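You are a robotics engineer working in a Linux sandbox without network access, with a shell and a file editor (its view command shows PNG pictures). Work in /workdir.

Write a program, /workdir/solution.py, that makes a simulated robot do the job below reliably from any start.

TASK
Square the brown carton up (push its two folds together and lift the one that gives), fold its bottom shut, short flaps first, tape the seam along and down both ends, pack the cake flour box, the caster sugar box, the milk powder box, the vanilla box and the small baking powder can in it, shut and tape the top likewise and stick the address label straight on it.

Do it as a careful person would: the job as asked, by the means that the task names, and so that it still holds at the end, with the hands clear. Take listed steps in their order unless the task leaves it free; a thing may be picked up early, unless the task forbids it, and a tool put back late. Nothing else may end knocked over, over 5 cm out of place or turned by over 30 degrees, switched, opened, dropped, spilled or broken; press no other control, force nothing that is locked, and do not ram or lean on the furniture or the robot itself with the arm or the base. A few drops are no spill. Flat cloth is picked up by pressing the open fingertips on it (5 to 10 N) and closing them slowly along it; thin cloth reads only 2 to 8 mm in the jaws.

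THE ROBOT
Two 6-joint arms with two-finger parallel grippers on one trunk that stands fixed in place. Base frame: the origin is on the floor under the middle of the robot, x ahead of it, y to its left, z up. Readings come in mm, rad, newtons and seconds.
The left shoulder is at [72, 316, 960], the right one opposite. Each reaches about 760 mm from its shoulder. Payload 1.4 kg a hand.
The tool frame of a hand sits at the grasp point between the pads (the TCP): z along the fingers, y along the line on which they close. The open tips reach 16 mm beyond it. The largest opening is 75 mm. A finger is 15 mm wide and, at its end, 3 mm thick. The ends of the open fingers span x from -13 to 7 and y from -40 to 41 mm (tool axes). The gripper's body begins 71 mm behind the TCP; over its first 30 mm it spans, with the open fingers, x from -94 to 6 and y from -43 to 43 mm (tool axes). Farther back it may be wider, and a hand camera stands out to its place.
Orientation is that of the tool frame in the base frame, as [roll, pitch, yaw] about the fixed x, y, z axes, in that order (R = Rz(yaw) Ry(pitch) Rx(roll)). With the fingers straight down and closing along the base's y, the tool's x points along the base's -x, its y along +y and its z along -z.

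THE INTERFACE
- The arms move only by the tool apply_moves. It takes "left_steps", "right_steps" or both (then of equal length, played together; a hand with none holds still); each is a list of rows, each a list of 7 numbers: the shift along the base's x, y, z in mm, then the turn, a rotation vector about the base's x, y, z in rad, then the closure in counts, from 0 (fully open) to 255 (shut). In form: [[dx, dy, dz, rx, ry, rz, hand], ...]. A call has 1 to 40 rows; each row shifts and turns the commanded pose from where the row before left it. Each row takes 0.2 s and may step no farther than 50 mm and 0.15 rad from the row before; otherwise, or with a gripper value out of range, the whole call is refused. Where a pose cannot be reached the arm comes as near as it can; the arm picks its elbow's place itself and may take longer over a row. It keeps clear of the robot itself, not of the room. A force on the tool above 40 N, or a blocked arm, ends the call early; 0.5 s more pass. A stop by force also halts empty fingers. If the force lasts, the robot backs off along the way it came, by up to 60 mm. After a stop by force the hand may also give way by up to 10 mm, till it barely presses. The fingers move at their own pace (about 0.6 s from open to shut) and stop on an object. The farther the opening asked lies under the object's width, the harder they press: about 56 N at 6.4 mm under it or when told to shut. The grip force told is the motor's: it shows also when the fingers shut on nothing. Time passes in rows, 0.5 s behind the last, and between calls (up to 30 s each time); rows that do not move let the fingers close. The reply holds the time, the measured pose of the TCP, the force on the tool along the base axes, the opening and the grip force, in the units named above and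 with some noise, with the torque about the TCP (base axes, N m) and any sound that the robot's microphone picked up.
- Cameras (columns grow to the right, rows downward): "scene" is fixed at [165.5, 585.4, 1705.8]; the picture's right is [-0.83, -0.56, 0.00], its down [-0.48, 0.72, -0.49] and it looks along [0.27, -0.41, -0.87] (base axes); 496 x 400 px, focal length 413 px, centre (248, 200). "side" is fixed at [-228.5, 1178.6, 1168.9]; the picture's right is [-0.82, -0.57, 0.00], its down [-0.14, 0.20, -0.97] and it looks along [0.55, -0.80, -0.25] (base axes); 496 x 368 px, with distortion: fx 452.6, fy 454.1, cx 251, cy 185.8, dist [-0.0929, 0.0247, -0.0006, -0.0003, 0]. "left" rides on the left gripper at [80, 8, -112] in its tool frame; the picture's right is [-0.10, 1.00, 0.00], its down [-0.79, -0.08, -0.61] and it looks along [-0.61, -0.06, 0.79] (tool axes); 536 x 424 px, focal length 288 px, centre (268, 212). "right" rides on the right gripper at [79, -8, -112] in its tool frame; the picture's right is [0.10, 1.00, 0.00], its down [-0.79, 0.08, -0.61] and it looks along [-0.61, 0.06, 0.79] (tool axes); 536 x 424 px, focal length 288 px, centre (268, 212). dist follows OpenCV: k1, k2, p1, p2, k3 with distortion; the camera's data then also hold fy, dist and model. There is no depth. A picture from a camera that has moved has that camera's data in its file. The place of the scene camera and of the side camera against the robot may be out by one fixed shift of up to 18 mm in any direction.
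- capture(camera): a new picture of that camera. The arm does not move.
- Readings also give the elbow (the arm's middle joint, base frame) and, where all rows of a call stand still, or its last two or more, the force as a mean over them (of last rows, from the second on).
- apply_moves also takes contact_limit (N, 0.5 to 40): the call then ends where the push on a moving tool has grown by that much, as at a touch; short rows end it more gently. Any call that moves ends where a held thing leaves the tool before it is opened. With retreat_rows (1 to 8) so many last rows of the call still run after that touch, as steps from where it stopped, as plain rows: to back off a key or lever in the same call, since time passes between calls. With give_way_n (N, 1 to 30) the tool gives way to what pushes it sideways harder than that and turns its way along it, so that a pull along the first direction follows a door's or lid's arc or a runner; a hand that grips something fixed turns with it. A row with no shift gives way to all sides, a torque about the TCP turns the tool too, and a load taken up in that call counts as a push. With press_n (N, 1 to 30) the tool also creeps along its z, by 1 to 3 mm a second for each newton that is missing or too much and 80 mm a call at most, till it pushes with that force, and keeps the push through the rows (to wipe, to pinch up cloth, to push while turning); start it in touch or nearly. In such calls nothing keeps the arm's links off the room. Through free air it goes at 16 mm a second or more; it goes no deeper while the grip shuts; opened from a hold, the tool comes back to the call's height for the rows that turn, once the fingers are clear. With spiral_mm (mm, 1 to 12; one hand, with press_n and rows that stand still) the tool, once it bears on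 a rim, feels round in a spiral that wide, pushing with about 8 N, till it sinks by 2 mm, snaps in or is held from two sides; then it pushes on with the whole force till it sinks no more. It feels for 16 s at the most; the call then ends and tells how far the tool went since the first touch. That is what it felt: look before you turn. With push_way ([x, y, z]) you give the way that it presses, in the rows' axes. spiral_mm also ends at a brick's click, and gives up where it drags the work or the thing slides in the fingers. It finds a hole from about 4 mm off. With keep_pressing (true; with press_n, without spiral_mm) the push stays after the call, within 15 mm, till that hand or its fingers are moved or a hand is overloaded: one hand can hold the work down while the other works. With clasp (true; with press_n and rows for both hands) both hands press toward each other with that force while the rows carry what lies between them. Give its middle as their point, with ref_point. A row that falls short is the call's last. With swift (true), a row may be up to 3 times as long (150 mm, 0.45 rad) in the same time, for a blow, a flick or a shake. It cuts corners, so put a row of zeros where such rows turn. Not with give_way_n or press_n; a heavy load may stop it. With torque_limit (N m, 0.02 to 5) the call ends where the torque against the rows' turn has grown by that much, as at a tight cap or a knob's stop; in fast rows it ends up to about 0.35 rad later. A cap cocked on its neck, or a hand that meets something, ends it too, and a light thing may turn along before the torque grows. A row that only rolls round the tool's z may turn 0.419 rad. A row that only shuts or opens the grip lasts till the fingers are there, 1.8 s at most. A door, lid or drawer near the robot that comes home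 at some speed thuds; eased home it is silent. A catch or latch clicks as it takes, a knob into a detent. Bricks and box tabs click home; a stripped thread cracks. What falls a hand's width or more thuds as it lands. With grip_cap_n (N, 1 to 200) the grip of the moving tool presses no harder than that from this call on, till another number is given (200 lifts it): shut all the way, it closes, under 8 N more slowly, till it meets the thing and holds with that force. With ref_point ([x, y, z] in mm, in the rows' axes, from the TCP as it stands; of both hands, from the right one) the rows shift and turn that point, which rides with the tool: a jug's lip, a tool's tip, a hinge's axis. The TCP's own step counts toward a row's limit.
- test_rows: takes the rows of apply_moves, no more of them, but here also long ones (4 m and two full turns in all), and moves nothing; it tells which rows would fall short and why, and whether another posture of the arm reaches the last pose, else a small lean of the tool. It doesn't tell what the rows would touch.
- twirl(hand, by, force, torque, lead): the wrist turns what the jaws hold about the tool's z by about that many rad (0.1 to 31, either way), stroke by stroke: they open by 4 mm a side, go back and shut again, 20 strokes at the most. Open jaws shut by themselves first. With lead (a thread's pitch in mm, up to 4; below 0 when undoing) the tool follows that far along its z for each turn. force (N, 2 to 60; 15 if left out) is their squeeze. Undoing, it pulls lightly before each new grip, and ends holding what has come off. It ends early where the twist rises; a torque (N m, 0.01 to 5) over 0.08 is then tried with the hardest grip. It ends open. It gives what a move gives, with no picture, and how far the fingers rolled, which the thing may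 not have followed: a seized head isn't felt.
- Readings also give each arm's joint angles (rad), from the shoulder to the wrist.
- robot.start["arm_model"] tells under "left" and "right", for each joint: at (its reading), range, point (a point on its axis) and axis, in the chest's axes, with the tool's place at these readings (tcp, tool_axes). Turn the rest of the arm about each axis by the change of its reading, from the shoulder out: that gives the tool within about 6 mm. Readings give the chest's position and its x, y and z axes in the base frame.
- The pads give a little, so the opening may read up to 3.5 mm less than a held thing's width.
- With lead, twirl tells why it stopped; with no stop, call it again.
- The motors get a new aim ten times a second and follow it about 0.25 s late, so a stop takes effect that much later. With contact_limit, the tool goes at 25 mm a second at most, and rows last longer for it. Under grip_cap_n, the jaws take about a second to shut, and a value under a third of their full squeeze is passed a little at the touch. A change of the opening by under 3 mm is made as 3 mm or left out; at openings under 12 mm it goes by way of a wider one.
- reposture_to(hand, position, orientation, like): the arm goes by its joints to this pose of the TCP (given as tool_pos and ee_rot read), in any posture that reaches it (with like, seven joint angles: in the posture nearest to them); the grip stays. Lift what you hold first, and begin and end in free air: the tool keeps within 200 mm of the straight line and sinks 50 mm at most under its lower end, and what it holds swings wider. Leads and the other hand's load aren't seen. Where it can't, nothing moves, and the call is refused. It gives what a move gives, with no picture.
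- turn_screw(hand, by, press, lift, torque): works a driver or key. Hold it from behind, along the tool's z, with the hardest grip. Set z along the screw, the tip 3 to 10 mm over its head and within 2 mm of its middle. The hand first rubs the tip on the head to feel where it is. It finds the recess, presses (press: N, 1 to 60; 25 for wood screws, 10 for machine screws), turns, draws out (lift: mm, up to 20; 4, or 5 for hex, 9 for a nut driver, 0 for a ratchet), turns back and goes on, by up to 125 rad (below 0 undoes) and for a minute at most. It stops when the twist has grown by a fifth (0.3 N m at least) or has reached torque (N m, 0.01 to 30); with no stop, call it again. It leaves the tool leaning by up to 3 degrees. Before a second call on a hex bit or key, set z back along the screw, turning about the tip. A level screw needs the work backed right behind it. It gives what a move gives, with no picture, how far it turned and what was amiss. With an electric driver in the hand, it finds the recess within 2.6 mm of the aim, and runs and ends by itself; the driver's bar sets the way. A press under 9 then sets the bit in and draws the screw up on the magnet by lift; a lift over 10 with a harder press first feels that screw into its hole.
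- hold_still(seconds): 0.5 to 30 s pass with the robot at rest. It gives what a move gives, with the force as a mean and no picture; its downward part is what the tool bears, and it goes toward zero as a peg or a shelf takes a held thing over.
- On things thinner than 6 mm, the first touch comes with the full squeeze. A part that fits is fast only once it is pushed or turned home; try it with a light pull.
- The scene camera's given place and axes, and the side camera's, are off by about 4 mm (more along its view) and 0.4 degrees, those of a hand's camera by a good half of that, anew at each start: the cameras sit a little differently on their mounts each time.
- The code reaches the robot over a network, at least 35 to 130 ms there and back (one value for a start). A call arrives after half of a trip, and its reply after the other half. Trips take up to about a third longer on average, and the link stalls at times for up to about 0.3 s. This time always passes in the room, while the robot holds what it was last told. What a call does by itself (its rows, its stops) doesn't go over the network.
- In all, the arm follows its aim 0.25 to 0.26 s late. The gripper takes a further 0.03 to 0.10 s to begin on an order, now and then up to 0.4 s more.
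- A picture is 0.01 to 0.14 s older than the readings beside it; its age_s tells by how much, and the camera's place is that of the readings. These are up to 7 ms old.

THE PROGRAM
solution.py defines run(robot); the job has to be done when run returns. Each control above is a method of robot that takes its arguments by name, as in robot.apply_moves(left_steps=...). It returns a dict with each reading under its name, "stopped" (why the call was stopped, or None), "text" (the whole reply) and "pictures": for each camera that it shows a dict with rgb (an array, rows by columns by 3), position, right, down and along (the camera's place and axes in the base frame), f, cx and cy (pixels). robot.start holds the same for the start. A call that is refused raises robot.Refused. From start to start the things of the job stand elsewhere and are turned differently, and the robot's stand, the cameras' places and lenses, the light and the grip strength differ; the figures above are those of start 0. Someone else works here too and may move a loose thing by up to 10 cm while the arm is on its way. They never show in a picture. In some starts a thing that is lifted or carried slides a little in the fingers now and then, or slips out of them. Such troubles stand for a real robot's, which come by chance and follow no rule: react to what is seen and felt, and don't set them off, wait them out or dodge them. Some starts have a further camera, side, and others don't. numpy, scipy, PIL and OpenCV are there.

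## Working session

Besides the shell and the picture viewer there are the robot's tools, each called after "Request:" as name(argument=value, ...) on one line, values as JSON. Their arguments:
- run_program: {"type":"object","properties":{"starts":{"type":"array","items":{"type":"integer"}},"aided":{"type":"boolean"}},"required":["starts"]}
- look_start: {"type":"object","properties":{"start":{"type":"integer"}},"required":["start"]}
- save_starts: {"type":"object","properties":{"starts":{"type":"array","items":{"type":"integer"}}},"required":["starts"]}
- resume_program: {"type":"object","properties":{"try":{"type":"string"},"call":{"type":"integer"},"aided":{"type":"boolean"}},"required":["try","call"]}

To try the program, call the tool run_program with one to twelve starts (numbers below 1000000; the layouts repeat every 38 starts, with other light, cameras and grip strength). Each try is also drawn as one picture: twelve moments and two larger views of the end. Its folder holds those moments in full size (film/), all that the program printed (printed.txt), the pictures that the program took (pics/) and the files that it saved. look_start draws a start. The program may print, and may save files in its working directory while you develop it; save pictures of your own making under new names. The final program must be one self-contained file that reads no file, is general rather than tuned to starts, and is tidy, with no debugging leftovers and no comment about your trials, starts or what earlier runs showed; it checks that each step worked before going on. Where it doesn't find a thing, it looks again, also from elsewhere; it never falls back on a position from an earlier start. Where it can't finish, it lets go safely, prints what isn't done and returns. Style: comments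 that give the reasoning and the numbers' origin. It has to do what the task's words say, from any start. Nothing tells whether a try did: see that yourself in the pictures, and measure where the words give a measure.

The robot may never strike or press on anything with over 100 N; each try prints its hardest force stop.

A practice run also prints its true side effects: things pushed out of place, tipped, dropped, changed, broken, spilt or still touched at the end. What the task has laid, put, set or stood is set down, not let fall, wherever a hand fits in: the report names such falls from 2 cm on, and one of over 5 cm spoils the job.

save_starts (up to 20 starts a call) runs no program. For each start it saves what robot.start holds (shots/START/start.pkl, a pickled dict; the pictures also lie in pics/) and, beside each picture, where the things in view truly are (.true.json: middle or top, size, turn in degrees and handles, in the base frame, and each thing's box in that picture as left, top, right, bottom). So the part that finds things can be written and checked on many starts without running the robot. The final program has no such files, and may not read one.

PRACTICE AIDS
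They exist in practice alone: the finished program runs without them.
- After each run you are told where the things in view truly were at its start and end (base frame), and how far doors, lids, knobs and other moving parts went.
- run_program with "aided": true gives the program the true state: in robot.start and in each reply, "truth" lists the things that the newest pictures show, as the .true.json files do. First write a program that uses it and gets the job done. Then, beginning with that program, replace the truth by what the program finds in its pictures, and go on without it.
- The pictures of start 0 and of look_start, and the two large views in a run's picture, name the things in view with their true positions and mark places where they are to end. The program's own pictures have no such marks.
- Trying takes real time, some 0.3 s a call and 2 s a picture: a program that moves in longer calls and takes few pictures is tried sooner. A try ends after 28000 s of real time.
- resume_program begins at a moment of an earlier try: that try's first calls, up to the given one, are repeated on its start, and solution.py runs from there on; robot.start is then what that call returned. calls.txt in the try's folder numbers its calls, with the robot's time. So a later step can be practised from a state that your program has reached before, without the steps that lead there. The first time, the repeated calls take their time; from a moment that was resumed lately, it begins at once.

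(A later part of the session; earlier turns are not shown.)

```bash
cd /workdir && cat src/g_job.py
```

```text
# ----------------------------------------------------------------------------------------------
# The job's footing: what is known of the things, where to look from, and where the work is easiest.
# ----------------------------------------------------------------------------------------------
CARTON, TAPE_GUN, ADDRESS, LABEL_FEEDER = "carton", "tape gun", "address label", "label feeder"
PARKED = {hand: (vec(330, 470 * s, 990), pointing(20, 10 * s)) for hand, s in SIDE.items()}
SURE = 0.45      # a merit above what chance gives
EASY = 10.0      # a margin (see Job.ease) that leaves nothing to wish for
ENOUGH = 3.0     # and one that will do
# Changes to a viewpoint that is out of reach: swing round the target, height (degrees), distance, roll.
VIEW_CHANGES = sorted(product((0, 15, -15, 35, -35), (45, 55, 35, 65), (0, -50, 60, -110), (0, 30, -30)),
                      key=lambda c: abs(c[0]) + abs(c[1] - 45) + abs(c[2]) / 5 + abs(c[3]) / 3)


class Work:
    """Key poses of a piece of work, as stages {hand: pose}, for each of its choices; earlier ones are preferred.

    A stage may name the carton as it then stands, for the hands' bodies to clear. touches names what the fingers may touch.
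    """

    def __init__(self, stages, *choices, touches=(), width=8.0, enough=EASY):
        self.stages, self.choices = stages, list(product(*choices))
        self.touches, self.width, self.enough = touches, width, enough


class Job(Robot):
    def __init__(self, link):
        super().__init__(link)
        self.things = {}
        self.table_edge = None
        self.gun_home = None     # where the tape gun lay at first
        self.gun_rest = None     # and where it lies between the strips
        self.packed = []
        self.doubted = None      # the thing that the last close look did not bear out
        self.hold = None         # the pose, in tool axes, of the gun or the label in the right hand

    carton = property(lambda self: self.things[CARTON])

    def note(self, name, thing):
        self.things[name], self.room.things[name] = thing, thing.boxes()

    def forget(self, name):
        del self.room.things[name]
        return self.things.pop(name)

    def viewpoint(self, hand, target, swing, far, others):
        """A free pose that has the target 20 degrees off the fingers, in the middle of the picture's clear part."""
        bearing = azimuth(vec(60, 300 * SIDE[hand], 0) - target) + 14 + swing
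        for more_swing, height, farther, roll in VIEW_CHANGES:
            way = rot(Z, bearing + more_swing) @ vec(cosd(height), 0, sind(height))
            pose = with_point(target + (far + farther) * way, frame(-way, x=-Z) @ rot(Z, roll) @ rot(Y, 20), vec(80, 8 * SIDE[hand], -112))
            if self.arm[hand].room(pose) > 0.08 and self.room.clearance(arm_balls(hand, joints_for(hand, *pose)[0], 0), others) > 35:
                return pose
        raise Trouble(f"the {hand} camera finds no place to look from")

    def pictures(self, target, hands, swing=0.0, far=400.0):
        goals = {hand: PARKED[hand] for hand in SIDE if self.arm[hand].held is None}
        others = None
        for hand in hands:
            goals[hand] = self.viewpoint(hand, target, swing, far, others)
            others = self.arm[hand].balls(joints_for(hand, *goals[hand])[0])
        self.travel(goals)
        # Shut jaws hide the least; they are shut only here, where nothing can get between them.
        self.grip({hand: SHUT for hand in hands}, wait=4 if any(self.arm[hand].width > 3 for hand in hands) else 1)
        return [self.look(hand) for hand in hands]

    def locate(self, name, *guesses, hands=SIDE):
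        """Find a thing where it is expected; failing that, in any of the guessed states round there, from more sides."""
        guesses = guesses or (self.things[name],)
        self.note(name, guesses[0])
        hands, others, views = [hand for hand in hands if self.arm[hand].held is None], bulk_of(self.things, name), []
        for swing, far in ((0, 400), (-35, 480), (35, 480)):
            views += self.pictures(guesses[0].p + 20 * Z, hands, swing, far)
            thing, sure = found(guesses[0], views, others, grid(36, 36, 6), range(-12, 13, 3))
            if sure < SURE:
                thing, sure = max((found(guess, views, others, grid(130, 130, 8), range(-48, 49, 4)) for guess in guesses),
                                  key=lambda fit: fit[1])
            if sure >= SURE:
                self.note(name, thing)
                return thing
        raise Trouble(f"the {name} is not to be seen")

    def confirm(self, name, *hands):
        """A last look from close by: someone may have moved the thing while the hands were on their way.

        Such a look shows little, so it is not repeated if one from afar has since found the thing at the same place.
        """
        thing, others, doubted = self.things[name], bulk_of(self.things, name), self.doubted
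        self.doubted = None
        if doubted is None or distance(doubted.pose, thing.pose) > 12:
            if merit(*fitted(thing, (2, 2, 2, 0, 0, 1), [self.look(hand) for hand in hands], others), others) < 0.33:
                self.doubted = thing
                raise Trouble(f"the {name} is not where it was")

    def approach(self, goals, name=CARTON, still=()):
        """Go to the poses from which a step begins; an idle hand keeps out of the way."""
        self.travel({**PARKED, **goals})
        hands = [hand for hand in goals if hand not in still]
        self.settle(*hands, tries=2)
        self.confirm(name, *hands)

    def ease(self, stages, touches=(), width=8.0, floor=-np.inf):
        """The least margin at these stages: in mm to the things, and in hundredths of a radian to the joints' ends."""
        postures = [{hand: joints_for(hand, *stage[hand][:2], self.arm[hand].offset) for hand in SIDE if hand in stage} for stage in stages]
        least, boxes = min(100 * room for posture in postures for _, room in posture.values()), self.room.boxes((CARTON, *touches))
        for stage, posture in zip(stages, postures):
            if least <= floor:
                break
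            arms = [arm_balls(hand, q, width) for hand, (q, _) in posture.items()]
            balls = np.vstack(arms)
            least = min(least, gaps(balls, boxes).min())
            if len(arms) == 2:
                least = min(least, apartness(*arms) - 20)    # the robot itself keeps its arms some 20 mm apart
            if CARTON in stage:
                # The balls enclose the bodies generously, and a flap gives way.
                least = min(least, gaps(balls[balls[:, 3] > 0], stage[CARTON].boxes()).min() + 8)
        return least

    def best_choice(self, work, thing, floor=-np.inf):
        best = floor, work.choices[0]
        for choice in work.choices:
            ease = self.ease(work.stages(thing, *choice), work.touches, work.width, best[0])
            best = max(best, (ease, choice), key=lambda pair: pair[0])
            if ease >= work.enough:
                break
        return best

    def choose(self, work, thing=None):
        ease, choice = self.best_choice(work, thing or self.carton)
        if ease < -ENOUGH:
            raise Trouble("the hands have no room for the next step")
        return choice

    def suits(self, works, carton):
        return all(self.best_choice(work, carton, 0)[0] >= ENOUGH for work in works)

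    def best_place(self, works, places):
        """Of (carton, cost) pairs, the carton that leaves these works the widest margins; None if none will do."""
        best, chosen = np.exp(ENOUGH / 4), None
        for carton, cost in sorted(places, key=lambda place: place[1]):
            for work in works:
                if cost < best:
                    cost += np.exp(-min(self.best_choice(work, carton, -4 * np.log(best - cost))[0], 2 * EASY) / 4)
            if cost < best - 1e-6:
                best, chosen = cost, carton
        return chosen

    def standing_place(self, works, later, carton, headings=range(95, 131, 5)):
        """The best place for these works, and if it can be for the later ones too.

        The erect carton is to stand all on the table, with room to turn: its corners lie 138 mm out.
        """
        places = []
        for x, y in product(range(370, 491, 12), range(-100, 181, 20)):
            gap = self.room.clearance(np.array([[x, y, TABLE + 4, 138]]), but=(CARTON, "table"))
            for heading in headings:
                inside = x - LONG / 2 * abs(cosd(heading)) - WIDE / 2 * sind(heading) - self.table_edge
                way = np.linalg.norm(carton.p[:2] - (x, y)) + 2 * abs(heading - azimuth(carton.along))
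                places.append((carton.put(x, y, heading), np.exp(-gap / 8) + np.exp(-(inside + 15) / 8) + way / 3000))
        place = self.best_place([*later, *works], places) or self.best_place(works, places)
        require(place, "there is no place on the table where the arms can do the next step")
        return place

    def withdraw(self):
        """Let go of any flap, and back off whichever way is the freest."""
        self.relax()
        for hand, arm in self.arm.items():
            if self.room.clearance(arm.balls()) < 25:
                if arm.held is None:
                    self.grip({hand: jaws(arm.width + 20 * (arm.grip == SHUT and arm.width > 1))})
                back = -arm.aim[1][:, 2]
                ways = [shifted(arm.aim, far * unit(way)) for far in (70, 40, 15) for way in (back, back + Z, Z)]
                self.lead(hand, max(ways, key=lambda pose: min(self.room.clearance(arm.balls(joints_for(hand, *pose)[0])),
                                                               1000 * arm.room(pose))), speed=60)

    def attempt(self, what, step, look_again=None, done=lambda: False, tries=3):
        """Do a step, which raises Trouble unless it sees its result; after trouble, back off, look and try again.

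        Unless told otherwise, it is the carton that is looked for.
        """
        for _ in range(tries):
            try:
                return step()
            except Trouble as trouble:
                print(f"While trying to {what}: {trouble}.")
                self.withdraw()
                (look_again or (lambda: self.locate(CARTON)))()
                if done():
                    return None
        raise Trouble(f"could not {what}")


def look_round(job):
    """Calibrate the arms, and find all things on the table."""
    calibration = survey(job)
    seen_by = {hand: [view for view in calibration.views if view.hand == hand] for hand in SIDE}
    middle = [view for view in calibration.views if abs(view.p[1]) < 260]

    heights = {}

    def search(name, thing, views, shifts, turns, least=SURE):
        views, others, heights[name] = list(views), bulk_of(job.things, name), thing.p[2]
        for swing in (0, -40, 40, None):
            guess, sure = found(thing, views, others, shifts, turns)
            if sure >= least:
                return job.note(name, guess)
            require(swing is not None, f"the {name} is not to be seen")
            views += job.pictures(guess.p if swing else thing.p, [LEFT if thing.p[1] > 0 else RIGHT], swing, 480)

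    search("leaflet", LEAFLET, middle, grid(160, 180, 8), range(-27, 28, 3))
    search(CARTON, flat_carton(), middle, grid(160, 200, 8), range(-36, 37, 3))
    search("board", BOARD, seen_by[RIGHT], grid(130, 130, 8), range(-24, 25, 3), 0.38)
    for name in (FLOUR, SUGAR, MILK, VANILLA):
        search(name, GOODS[name], seen_by[LEFT], grid(260, 260, 8), range(0, 180, 10))
    calibration.refine(job.things, heights)
    for arm in job.arm.values():
        arm.aim = arm.pose()
    for name, thing in job.things.items():
        job.note(name, thing)
    search(CAN, GOODS[CAN], seen_by[LEFT], grid(260, 260, 4), [0])
    search("tray", TRAY, seen_by[LEFT], grid(170, 170, 8), range(0, 180, 4))
    board = job.things["board"]
    for name, thing in ((TAPE_GUN, GUN), (ADDRESS, LABEL), (LABEL_FEEDER, FEEDER)):
        search(name, thing.at(vec(*board.p[:2], thing.p[2]), board.R), seen_by[RIGHT], grid(130, 130, 6), range(-12, 13, 3))
    job.gun_home = job.things[TAPE_GUN]

    # The table reaches at least as far as the things on it do, but for a corner that may overhang.
    nearest = min(box.corners()[:, 0].min() for name in (CARTON, "board", "tray") for box in job.things[name].boxes()) + 20
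    views = job.pictures(vec(nearest - 50, 0, TABLE), [LEFT], -70, 460) + job.pictures(vec(nearest - 50, 0, TABLE), [RIGHT], 42, 460)
    edge, sure = found(TABLE_EDGE.at(vec(nearest - 70, 0, TABLE), np.eye(3)), views, bulk_of(job.things, None), grid(80, 0, 4), (-2, 0, 2))
    job.table_edge = edge.p[0] if sure >= SURE else nearest
```

```bash
cd /workdir && cat src/a_base.py src/b_robot.py
```

```text
from copy import copy
from functools import cached_property
from itertools import product

import cv2
import numpy as np
from scipy.linalg import block_diag
from scipy.sparse.csgraph import dijkstra
from scipy.spatial.distance import cdist
from scipy.spatial.transform import Rotation

# ----------------------------------------------------------------------------------------------
# Geometry. Lengths in mm; a pose is (point, rotation matrix) in the base frame.
# ----------------------------------------------------------------------------------------------
X, Y, Z = np.eye(3)
LEFT, RIGHT = "left", "right"
SIDE = {LEFT: 1, RIGHT: -1}
OTHER = {LEFT: RIGHT, RIGHT: LEFT}


class Trouble(Exception):
    """A step could not be brought about; the message says which."""


def require(good, otherwise):
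    if not good:
        raise Trouble(otherwise)


def vec(*values):
    return np.array(values, float)


def unit(v):
    return np.asarray(v, float) / np.linalg.norm(v)


def sind(degrees):
    return np.sin(np.radians(degrees))


def cosd(degrees):
    return np.cos(np.radians(degrees))


def azimuth(v):
    return np.degrees(np.arctan2(v[1], v[0]))


def turned(rotvec):
    return cv2.Rodrigues(np.asarray(rotvec, float))[0]


def rot(axis, degrees):
    return turned(unit(axis) * np.radians(degrees))


def rotvec(R):
    return Rotation.from_matrix(R).as_rotvec()


def cross(a, b):
    return vec(a[1] * b[2] - a[2] * b[1], a[2] * b[0] - a[0] * b[2], a[0] * b[1] - a[1] * b[0])


def frame(z, x=None, y=None):
    """Axes with z as given, and x (or y) as near to the given direction as it can be."""
    z = unit(z)
    if y is None:
        y = cross(z, x)
    x = unit(cross(y, z))
    return np.column_stack([x, cross(z, x), z])


# ----------------------------------------------------------------------------------------------
# The arms. robot.start["arm_model"], turned back to all joints at zero, gives these figures.
# ----------------------------------------------------------------------------------------------
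JOINT_RANGE = np.array([[-2.583, 3.019], [-1.536, 2.059], [0.035, 3.054],
                        [-1.536, 1.536], [0.035, 3.107], [-2.059, 2.059]])
UPPER_ARM, FOREARM, FOREARM_KINK, WRIST_LINK = 264.0, np.hypot(245, 60), np.arctan2(60, 245), 74.0
WRIST_TO_TCP = vec(44, 0, 166.3)
JOINT_LEVER = vec(400, 400, 330, 230, 170, 110)    # about how far a radian of each joint moves the hand


def chain(hand, q):
    """Tool pose at joint angles q, and a point on each joint's axis with that axis."""
    s = SIDE[hand]
    out, across = vec(np.cos(q[0]), -s * np.sin(q[0]), 0), vec(s * np.sin(q[0]), np.cos(q[0]), 0)

    def leaning(angle):
        return out * np.sin(angle) + Z * np.cos(angle)

    foot = vec(60, 300 * s, 960)
    shoulder = foot + 20 * out
    elbow = shoulder + UPPER_ARM * leaning(q[1])
    knuckle = elbow + FOREARM * leaning(q[1] + q[2] - FOREARM_KINK)
    link, normal = leaning(q[1] + q[2] + q[3]), leaning(q[1] + q[2] + q[3] + np.pi / 2)
    wrist = knuckle + WRIST_LINK * link
    z = link * np.sin(q[4]) - s * across * np.cos(q[4])
    x = normal * np.cos(q[5]) - s * cross(z, normal) * np.sin(q[5])
    R = np.column_stack([x, cross(z, x), z])
    points = np.array([foot, shoulder, elbow, knuckle, wrist, wrist])
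    axes = np.array([-s * Z, across, across, across, -s * normal, -s * z])
    return wrist + R @ WRIST_TO_TCP, R, points, axes


def pose_at(hand, q):
    return chain(hand, q)[:2]


def joints_for(hand, p, R, offset=0.0):
    """Joint angles for a tool pose, and the room (rad) from their readings to the nearest limit; < 0: no reach."""
    s = SIDE[hand]
    wrist = p - R @ WRIST_TO_TCP - vec(60, 300 * s, 960)
    azimuth = np.arctan2(wrist[1], wrist[0])
    out = vec(np.cos(azimuth), np.sin(azimuth), 0)
    z = R[:, 2]
    pitch = np.arctan2(z @ out, z[2])
    if pitch < -1:
        pitch += 2 * np.pi
    normal = out * np.cos(pitch) - Z * np.sin(pitch)
    r, h = wrist @ out - 20 - WRIST_LINK * np.sin(pitch), wrist[2] - WRIST_LINK * np.cos(pitch)
    span = np.hypot(r, h)
    bend = np.arccos(np.clip((span ** 2 - UPPER_ARM ** 2 - FOREARM ** 2) / (2 * UPPER_ARM * FOREARM), -1, 1))
    q2 = np.arctan2(r, h) - np.arctan2(FOREARM * np.sin(bend), UPPER_ARM + FOREARM * np.cos(bend))
    q3 = bend + FOREARM_KINK
    q = vec(-s * azimuth, q2, q3, pitch - q2 - q3, np.arccos(np.clip(-s * (z @ cross(Z, out)), -1, 1)),
            -s * np.arctan2(-(R[:, 1] @ normal), R[:, 0] @ normal))
    # The last 8 mm before the arm is stretched straight count as out of reach.
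    stretch = (UPPER_ARM + FOREARM - 8 - span) / 100
    return q, min((q - offset - JOINT_RANGE[:, 0]).min(), (JOINT_RANGE[:, 1] - q + offset).min(), stretch)


def torques(hand, q, force, at):
    """Joint torques (N m) from a force (N) at a point given in tool axes."""
    p, R, points, axes = chain(hand, q)
    return np.einsum("ij,ij->i", np.cross((p + R @ at - points) / 1000, force), axes)


def own_weight(hand, q):
    """Joint torques (N m) from the links' weight; the masses (kg) are those usual for such an arm."""
    p, R, points, axes = chain(hand, q)
    links = [(1.24, (points[1] + points[2]) / 2), (0.85, (points[2] + points[3]) / 2),
             (0.46, 0.2 * points[3] + 0.8 * points[4]), (0.35, points[4] + 35 * R[:, 2]),
             (0.70, p + R @ vec(-40, 0, -85))]
    total = np.zeros(6)
    for k, (mass, centre) in enumerate(links):
        lever = (centre - points[:k + 2]) / 1000
        total[:k + 2] += 9.81 * mass * (lever[:, 0] * axes[:k + 2, 1] - lever[:, 1] * axes[:k + 2, 0])
    return total


class View:
    """A hand's picture, without the rows that its gripper fills, and the pose of its camera (axes: right, down, along)."""

    def __init__(self, picture):
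        self.rgb = np.array(picture["rgb"][:296])
        self.p = vec(*picture["position"])
        self.R = Rotation.from_matrix(np.array([picture["right"], picture["down"], picture["along"]]).T).as_matrix()
        self.f = picture["f"]
        # Pixel centres lie at whole numbers here, half a pixel off the camera's own count.
        self.centre = vec(picture["cx"], picture["cy"]) - 0.5
        self.free = np.ones(self.rgb.shape[:2], bool)
        self.colour_maps = {}

    def project(self, points):
        local = (np.asarray(points) - self.p) @ self.R
        return self.centre + self.f * local[..., :2] / np.maximum(local[..., 2:], 1.0)

    def rays(self, pixels):
        flat = (np.asarray(pixels, float) - self.centre) / self.f
        return np.concatenate([flat, np.ones(flat.shape[:-1] + (1,))], -1) @ self.R.T

    def shows(self, pixels):
        u, v = np.moveaxis(np.round(pixels).astype(int), -1, 0)
        rows, columns = self.free.shape
        inside = (u > 2) & (u < columns - 3) & (v > 2) & (v < rows - 3)
        return inside & self.free[v * inside, u * inside]

    @cached_property
    def gradients(self):
        """Slopes to the right and downward, of log brightness and two colour contrasts: free of the exposure."""
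        logs = np.log(cv2.GaussianBlur(self.rgb.astype(np.float32), (0, 0), 0.6) + 20)
        planes = logs @ np.float32([[1 / 3, 1, 0], [1 / 3, -1, 1], [1 / 3, 0, -1]])
        return [cv2.Scharr(planes, -1, *way, scale=1 / 32) * self.free[..., None] for way in ((1, 0), (0, 1))]

    def gradients_at(self, pixels):
        return np.concatenate([cv2.remap(g, np.float32(pixels), None, cv2.INTER_LINEAR) for g in self.gradients], -1)

    @cached_property
    def edge_maps(self):
        """For eight directions, at half size: the strongest such edge within 4 pixels, less what is usual there."""
        maps, gradients = [], np.concatenate([cv2.blur(g, (2, 2)) for g in self.gradients], -1)
        for angle in np.arange(8) * np.pi / 8:
            near = cv2.dilate(edge_strength(gradients, np.float32([-np.sin(angle), np.cos(angle)])), np.ones((6, 6)))
            near = cv2.GaussianBlur(near, (0, 0), 1.5)[::2, ::2]
            maps.append(np.pad((near - cv2.blur(near, (21, 21))) * self.free[::2, ::2], 1))
        return np.array(maps)

    def half_size(self, pixels):
        """Rows and columns in the maps, which are of half the size and have a border of zeros."""
        last = (vec(*self.free.shape[::-1]) + 1) // 2 + 1
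        return tuple(np.moveaxis(np.clip(pixels / 2 + 1.5, 0, last).astype(int), -1, 0)[::-1])

    def near_edges(self, pixels, directions):
        return self.edge_maps[(np.round(directions * 8 / np.pi).astype(int) % 8, *self.half_size(pixels))]

    def coloured(self, pixels, hue, saturation):
        """How much more of a colour there is at these pixels than all round them. Colour casts shift hues by 12 degrees."""
        if hue not in self.colour_maps:
            h, s, v = np.moveaxis(cv2.cvtColor(self.rgb.astype(np.float32) / 255, cv2.COLOR_RGB2HSV), -1, 0)
            like = (np.abs((h - hue + 180) % 360 - 180) < 18) * np.clip((s - saturation) / 0.15, 0, 1) * (v > 0.15) * self.free
            self.colour_maps[hue] = np.pad((cv2.blur(like, (5, 5)) - cv2.blur(like, (121, 121)))[::2, ::2], 1)
        return self.colour_maps[hue][self.half_size(pixels)]
# ----------------------------------------------------------------------------------------------
# Moving the soft arms to true poses.
# ----------------------------------------------------------------------------------------------
# A joint comes to rest this far behind its command (measured on free moves, rad).
FRICTION_LAG = np.radians([0.35, 0.75, 0.9, 0.85, 0.8, 0.65])
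# Motor torque for each radian of lag (N m), from the lag under known loads.
STIFFNESS = vec(80, 80, 80, 10, 10, 10)
# Give of the gears between a motor and its link (rad for each N m), from bundle-adjusted pictures.
GEAR_GIVE = np.radians([0.04, 0.04, 0.04, 0.35, 0.8, 0.5])
OPEN, SHUT = 0, 255


def jaws(width):
    """The closure in counts for an opening in mm."""
    return int(round(255 * (1 - np.clip(width, 0, 75) / 75)))


class Arm:
    """What is known of one arm: how its true joints differ from the read ones, and its command."""

    def __init__(self, hand, reading):
        self.hand = hand
        self.offset = np.zeros(6)    # true minus read joint angles, found from pictures
        self.give = GEAR_GIVE.copy()
        self.mount = np.zeros(6)     # error of the camera's stated place (mm) and turn (rad), tool axes
        self.bias = np.zeros(6)      # lag that friction and load don't explain, learnt while moving
        self.way = np.zeros(6)       # the direction in which each joint moved last
        self.load = (0.0, np.zeros(3))    # weight (N) in the hand and its centre in tool axes
        self.held = None             # its shape, as balls in tool axes
        self.push = np.zeros(3)      # force (N) that it is to exert
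        self.touch = vec(-3, 0, 16)  # the point, in tool axes, with which it does so
        self.grip = jaws(reading[hand + "_grip_width"])
        self.read(reading)
        self.command = self.read_pose
        self.aim = self.pose()

    def read(self, reading):
        h = self.hand
        self.read_pose = (vec(*reading[h + "_tool_pos"]), Rotation.from_euler("xyz", reading[h + "_ee_rot"]).as_matrix())
        self.q = joints_for(h, *self.read_pose)[0]
        self.force = vec(*reading.get(h + "_mean force", reading[h + "_contact_force"]))
        self.twist = vec(*reading[h + "_torque"])
        self.width = reading[h + "_grip_width"]

    def load_torque(self, q):
        return torques(self.hand, q, -self.load[0] * Z, self.load[1]) - torques(self.hand, q, self.push, self.touch)

    def true_minus_read(self, q):
        return self.offset + self.give * (own_weight(self.hand, q) + self.load_torque(q))

    def pose(self):
        """The true pose of the tool."""
        return pose_at(self.hand, self.q + self.true_minus_read(self.q))

    def point(self, in_tool):
        p, R = self.pose()
        return p + R @ in_tool

    def reading_for(self, pose):
        """The joint readings at which the tool truly has this pose."""
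        q = joints_for(self.hand, *pose)[0]
        return q - self.true_minus_read(q)

    def room(self, pose):
        return joints_for(self.hand, *pose[:2], self.offset)[1]

    def balls(self, q=None):
        return arm_balls(self.hand, joints_for(self.hand, *self.aim)[0] if q is None else q, self.width, self.held)

    def command_for(self, q):
        return q + self.bias + self.way * FRICTION_LAG - self.load_torque(q) / STIFFNESS


def row(a, b):
    """The row that leads from one command (point, axes, closure) to the next."""
    return [*map(float, b[0] - a[0]), *map(float, rotvec(b[1] @ a[1].T)), int(round(b[2]))]


def between(a, b, t):
    return a[0] + (b[0] - a[0]) * t, turned(rotvec(b[1] @ a[1].T) * t) @ a[1]


def distance(a, b):
    return max(np.linalg.norm(a[0] - b[0]), 250 * np.linalg.norm(rotvec(a[1] @ b[1].T)))


def spaced(way, count=None):
    """Evenly spaced postures along a way through joint space, some 30 mm apart unless a count is given."""
    gone = np.r_[0, np.cumsum(np.linalg.norm(np.diff(way, axis=0) * JOINT_LEVER, axis=1) + 1e-6)]
    at = np.linspace(0, gone[-1], 1 + (count or int(gone[-1] / 30) + 1))[1:]
    return np.column_stack([np.interp(at, gone, joint) for joint in np.transpose(way)])


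class Robot:
    """Both arms, moved along true poses."""

    def __init__(self, link):
        self.link = link
        self.arm = {hand: Arm(hand, link.start) for hand in SIDE}
        self.reading = link.start
        self.room = Room()

    def send(self, commands, **options):
        """Play up to 40 commands, each a row, for one hand or both."""
        rows = {hand + "_steps": list(map(row, [self.arm[hand].command, *steps], steps)) for hand, steps in commands.items()}
        try:
            self.reading = self.link.apply_moves(**rows, **options)
        except self.link.Refused as refusal:
            for hand in commands:
                self.arm[hand].aim = self.arm[hand].pose()
            raise Trouble(f"the robot refused a move ({refusal})") from None
        for arm in self.arm.values():
            arm.read(self.reading)
        short = self.reading["stopped"] or "out of reach" in self.reading["text"] and "a move fell short"
        for hand, steps in commands.items():
            arm = self.arm[hand]
            arm.command, arm.grip = steps[-1][:2], steps[-1][2]
            if short:
                # The robot has then set its command to the pose that it reached.
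                arm.command, arm.aim, arm.push = arm.read_pose, arm.pose(), 0 * Z
        require(not short, short)

    def follow(self, paths, speed=150.0, wait=0, **options):
        """Lead the hands through their lists of waypoints (of equal length) in straight lines.

        A waypoint is a pose, to which the force that the hand is to exert and then its closure may
        be added. speed is in mm/s, a radian of turn counting as 250 mm. wait rows stand still at the end.
        """
        points = {hand: [] for hand in paths}
        last = {hand: (*self.arm[hand].aim, self.arm[hand].push, self.arm[hand].grip) for hand in paths}
        for step in zip(*paths.values()):
            far = max(distance(point, last[hand]) for hand, point in zip(paths, step))
            count = max(1, int(np.ceil(far / min(0.2 * speed, 32.0) - 0.1)))
            for hand, point in zip(paths, step):
                a, b = last[hand], (*point, *last[hand][len(point):])
                points[hand] += [(*between(a, b, t), a[2] + (b[2] - a[2]) * t, a[3] + (b[3] - a[3]) * t)
                                 for t in np.arange(1, count + 1) / count]
                last[hand] = b
        for hand in paths:
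            for point in points[hand]:
                if self.arm[hand].room(point[:2]) < -0.03:
                    raise Trouble(f"the {hand} arm cannot reach {np.round(point[0])}")
        commands = {}
        for hand in paths:
            arm = self.arm[hand]
            turning_point = arm.reading_for(arm.aim)
            commands[hand] = []
            for p, R, push, grip in points[hand] + points[hand][-1:] * wait:
                arm.aim, arm.push = (p, R), push
                q = arm.reading_for(arm.aim)
                # The allowance for friction swings over as a joint turns back, within 0.4 degrees.
                arm.way = np.clip(arm.way + (q - turning_point) / 0.0035, -1, 1)
                turning_point = q
                commands[hand].append((*pose_at(hand, np.clip(arm.command_for(q), *(JOINT_RANGE + [0.01, -0.01]).T)), grip))
        self.play(commands, **options)

    def play(self, commands, **options):
        """Send commanded poses (and closures), splitting steps over the limits of 50 mm and 0.15 rad."""
        steps = {hand: [self.arm[hand].command] for hand in commands}
        for ends in zip(*commands.values()):
            starts = [steps[hand][-1] for hand in commands]
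            parts = int(max(max(np.linalg.norm(b[0] - a[0]) / 49, np.linalg.norm(rotvec(b[1] @ a[1].T)) / 0.148)
                            for a, b in zip(starts, ends))) + 1
            for hand, a, b in zip(commands, starts, ends):
                steps[hand] += [(*between(a, b, (k + 1) / parts), (*b, self.arm[hand].grip)[2]) for k in range(parts)]
        for first in range(1, max(map(len, steps.values())), 40):
            self.send({hand: steps[hand][first:first + 40] for hand in steps}, **options)

    def lead(self, hand, *waypoints, **options):
        self.follow({hand: waypoints}, **options)

    def lead_both(self, *stages, **options):
        """Each stage holds a waypoint for either hand."""
        self.follow({hand: [stage[hand] for stage in stages] for hand in SIDE}, **options)

    def shift(self, hand, by, **options):
        self.lead(hand, shifted(self.arm[hand].aim, by), **options)

    def swing(self, goals, **options):
        """Turn all joints evenly to the goals, which keeps them within their ranges."""
        ways = {hand: np.linspace(*(joints_for(hand, *end)[0] for end in (self.arm[hand].aim, goal)), 7)[1:] for hand, goal in goals.items()}
        self.follow({hand: [pose_at(hand, q) for q in way] for hand, way in ways.items()}, **options)

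    def travel(self, goals, speed=220.0, **options):
        """Take hands to their goals by free ways: together if they stay apart, else one after the other."""
        goals = {hand: goal for hand, goal in goals.items() if distance(goal, self.arm[hand].aim) > 0.5}
        if len(goals) == 2:
            ways = {hand: self.room.route(self.arm[hand], goal, None) for hand, goal in goals.items()}
            count = max(len(spaced(way)) for way in ways.values())
            ways = {hand: spaced(way, count) for hand, way in ways.items()}
            apart = [apartness(self.arm[LEFT].balls(a), self.arm[RIGHT].balls(b)) for a, b in zip(ways[LEFT], ways[RIGHT])]
            if min(apart) >= min(35, apart[0] - 2, apart[-1] - 2):
                return self.follow({hand: [pose_at(hand, q) for q in way] for hand, way in ways.items()}, speed, **options)
        # The hand whose goal lies farther from the other hand goes first.
        for hand in sorted(goals, key=lambda h: -apartness(self.arm[h].balls(joints_for(h, *goals[h][:2])[0]), self.arm[OTHER[h]].balls())):
            way = spaced(self.room.route(self.arm[hand], goals[hand], self.arm[OTHER[hand]].balls()))
            self.follow({hand: [pose_at(hand, q) for q in way]}, speed, **options)

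    def settle(self, *hands, within=1.5, tries=3):
        """In free air: nudge the joints that friction has left off their aim."""
        for _ in range(tries):
            commands = {}
            for hand in hands:
                arm = self.arm[hand]
                p, R = arm.pose()
                if max(np.linalg.norm(p - arm.aim[0]), 120 * np.linalg.norm(rotvec(R @ arm.aim[1].T))) < within:
                    continue
                q = arm.reading_for(arm.aim)
                error = q - arm.q
                off = np.abs(error) > np.radians([0.1, 0.12, 0.12, 0.25, 0.25, 0.4])
                onward = off & (error * arm.way > 0)
                arm.bias = np.clip(arm.bias + np.where(onward, 0.9 * error, 0.4 * error * off), -0.06, 0.06)
                arm.way = np.where(off & ~onward, 0.8 * np.sign(error), arm.way)
                commands[hand] = [pose_at(hand, arm.command_for(q))] * 2
            if not commands:
                return
            self.play(commands)

    def catch_up(self, hands, axes, within=3.0):
        """Under load the hands trail their aims: aim beyond by what is still missing along these axes."""
        arms = [self.arm[hand] for hand in hands]
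        goals = [arm.aim[0] + arm.aim[1] @ arm.touch for arm in arms]
        for _ in range(2):
            missing = np.array([(goal - arm.point(arm.touch)) * axes for goal, arm in zip(goals, arms)])
            if np.linalg.norm(missing, axis=1).max() > within:
                self.follow({arm.hand: [shifted(arm.aim, by)] for arm, by in zip(arms, np.clip(0.8 * missing, -12, 12))}, speed=30, wait=2)

    def relax(self):
        """Both hands at once stop pushing and stay where they are; one alone would let the other lunge."""
        self.lead_both({hand: (*arm.pose(), 0 * Z) for hand, arm in self.arm.items()}, speed=40, wait=1)

    def grip(self, closures, wait=2, **options):
        for hand, closure in closures.items():
            self.arm[hand].grip = closure
        self.play({hand: [self.arm[hand].command] * wait for hand in closures}, **options)

    def pause(self, seconds):
        self.link.hold_still(seconds=seconds)

    def look(self, hand):
        """A picture from a hand's camera, placed by the arm's true pose."""
        arm = self.arm[hand]
        view = View(self.link.capture(camera=hand)["pictures"][hand])
        p, R = arm.read_pose
        view.hand, view.q, view.torque = hand, arm.q, own_weight(hand, arm.q) + arm.load_torque(arm.q)
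        view.on_tool = R.T @ (view.p - p), R.T @ view.R
        place(view, arm)
        other = self.arm[OTHER[hand]]
        view.free = clear_of_fingers(view.rgb.shape[:2], arm.width) & clear_of(view, other.balls() + [0, 0, 0, 14])
        if arm.held is not None:
            view.free &= clear_of(view, carried(arm.held, *arm.pose()))
        return view


def place(view, arm, play=0.0):
    """Set a hand picture's pose from its joint readings; play is an extra turn of each joint."""
    p, R = pose_at(view.hand, view.q + arm.offset + arm.give * view.torque + play)
    view.p = p + R @ (view.on_tool[0] + arm.mount[:3])
    view.R = R @ turned(arm.mount[3:]) @ view.on_tool[1]
    # How far the camera may yet be shifted and turned: by the joints' play, and by 1 mm and 0.1 degrees more.
    by_play = camera_slopes(view)[0] * PLAY_SPREAD
    view.doubt = by_play @ by_play.T + np.diag(np.repeat([1, np.radians(0.1)], 3) ** 2)


def clear_of_fingers(shape, width):
    """Where a hand's picture is not hidden by its own gripper (outlines read off such pictures)."""
    hidden = np.zeros(shape, np.uint8)
    inward = 2.0 * (75 - width) / 2
    for side in (-1, 1):
        outline = [(76 - inward, 156), (58 - inward, 172), (58 - 1.3 * inward, 300), (250 - 2.2 * inward, 300)]
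        cv2.fillConvexPoly(hidden, np.int32([(268 + side * u, v) for u, v in outline]), 1)
    return hidden == 0


def clear_of(view, balls):
    hidden = np.zeros(view.free.shape, np.uint8)
    for pixel, depth, radius in zip(view.project(balls[:, :3]), (balls[:, :3] - view.p) @ view.R[:, 2], balls[:, 3]):
        if depth > radius + 20:
            cv2.circle(hidden, np.int32(pixel).tolist(), int(1.15 * view.f * radius / depth), 1, -1)
    return hidden == 0
```

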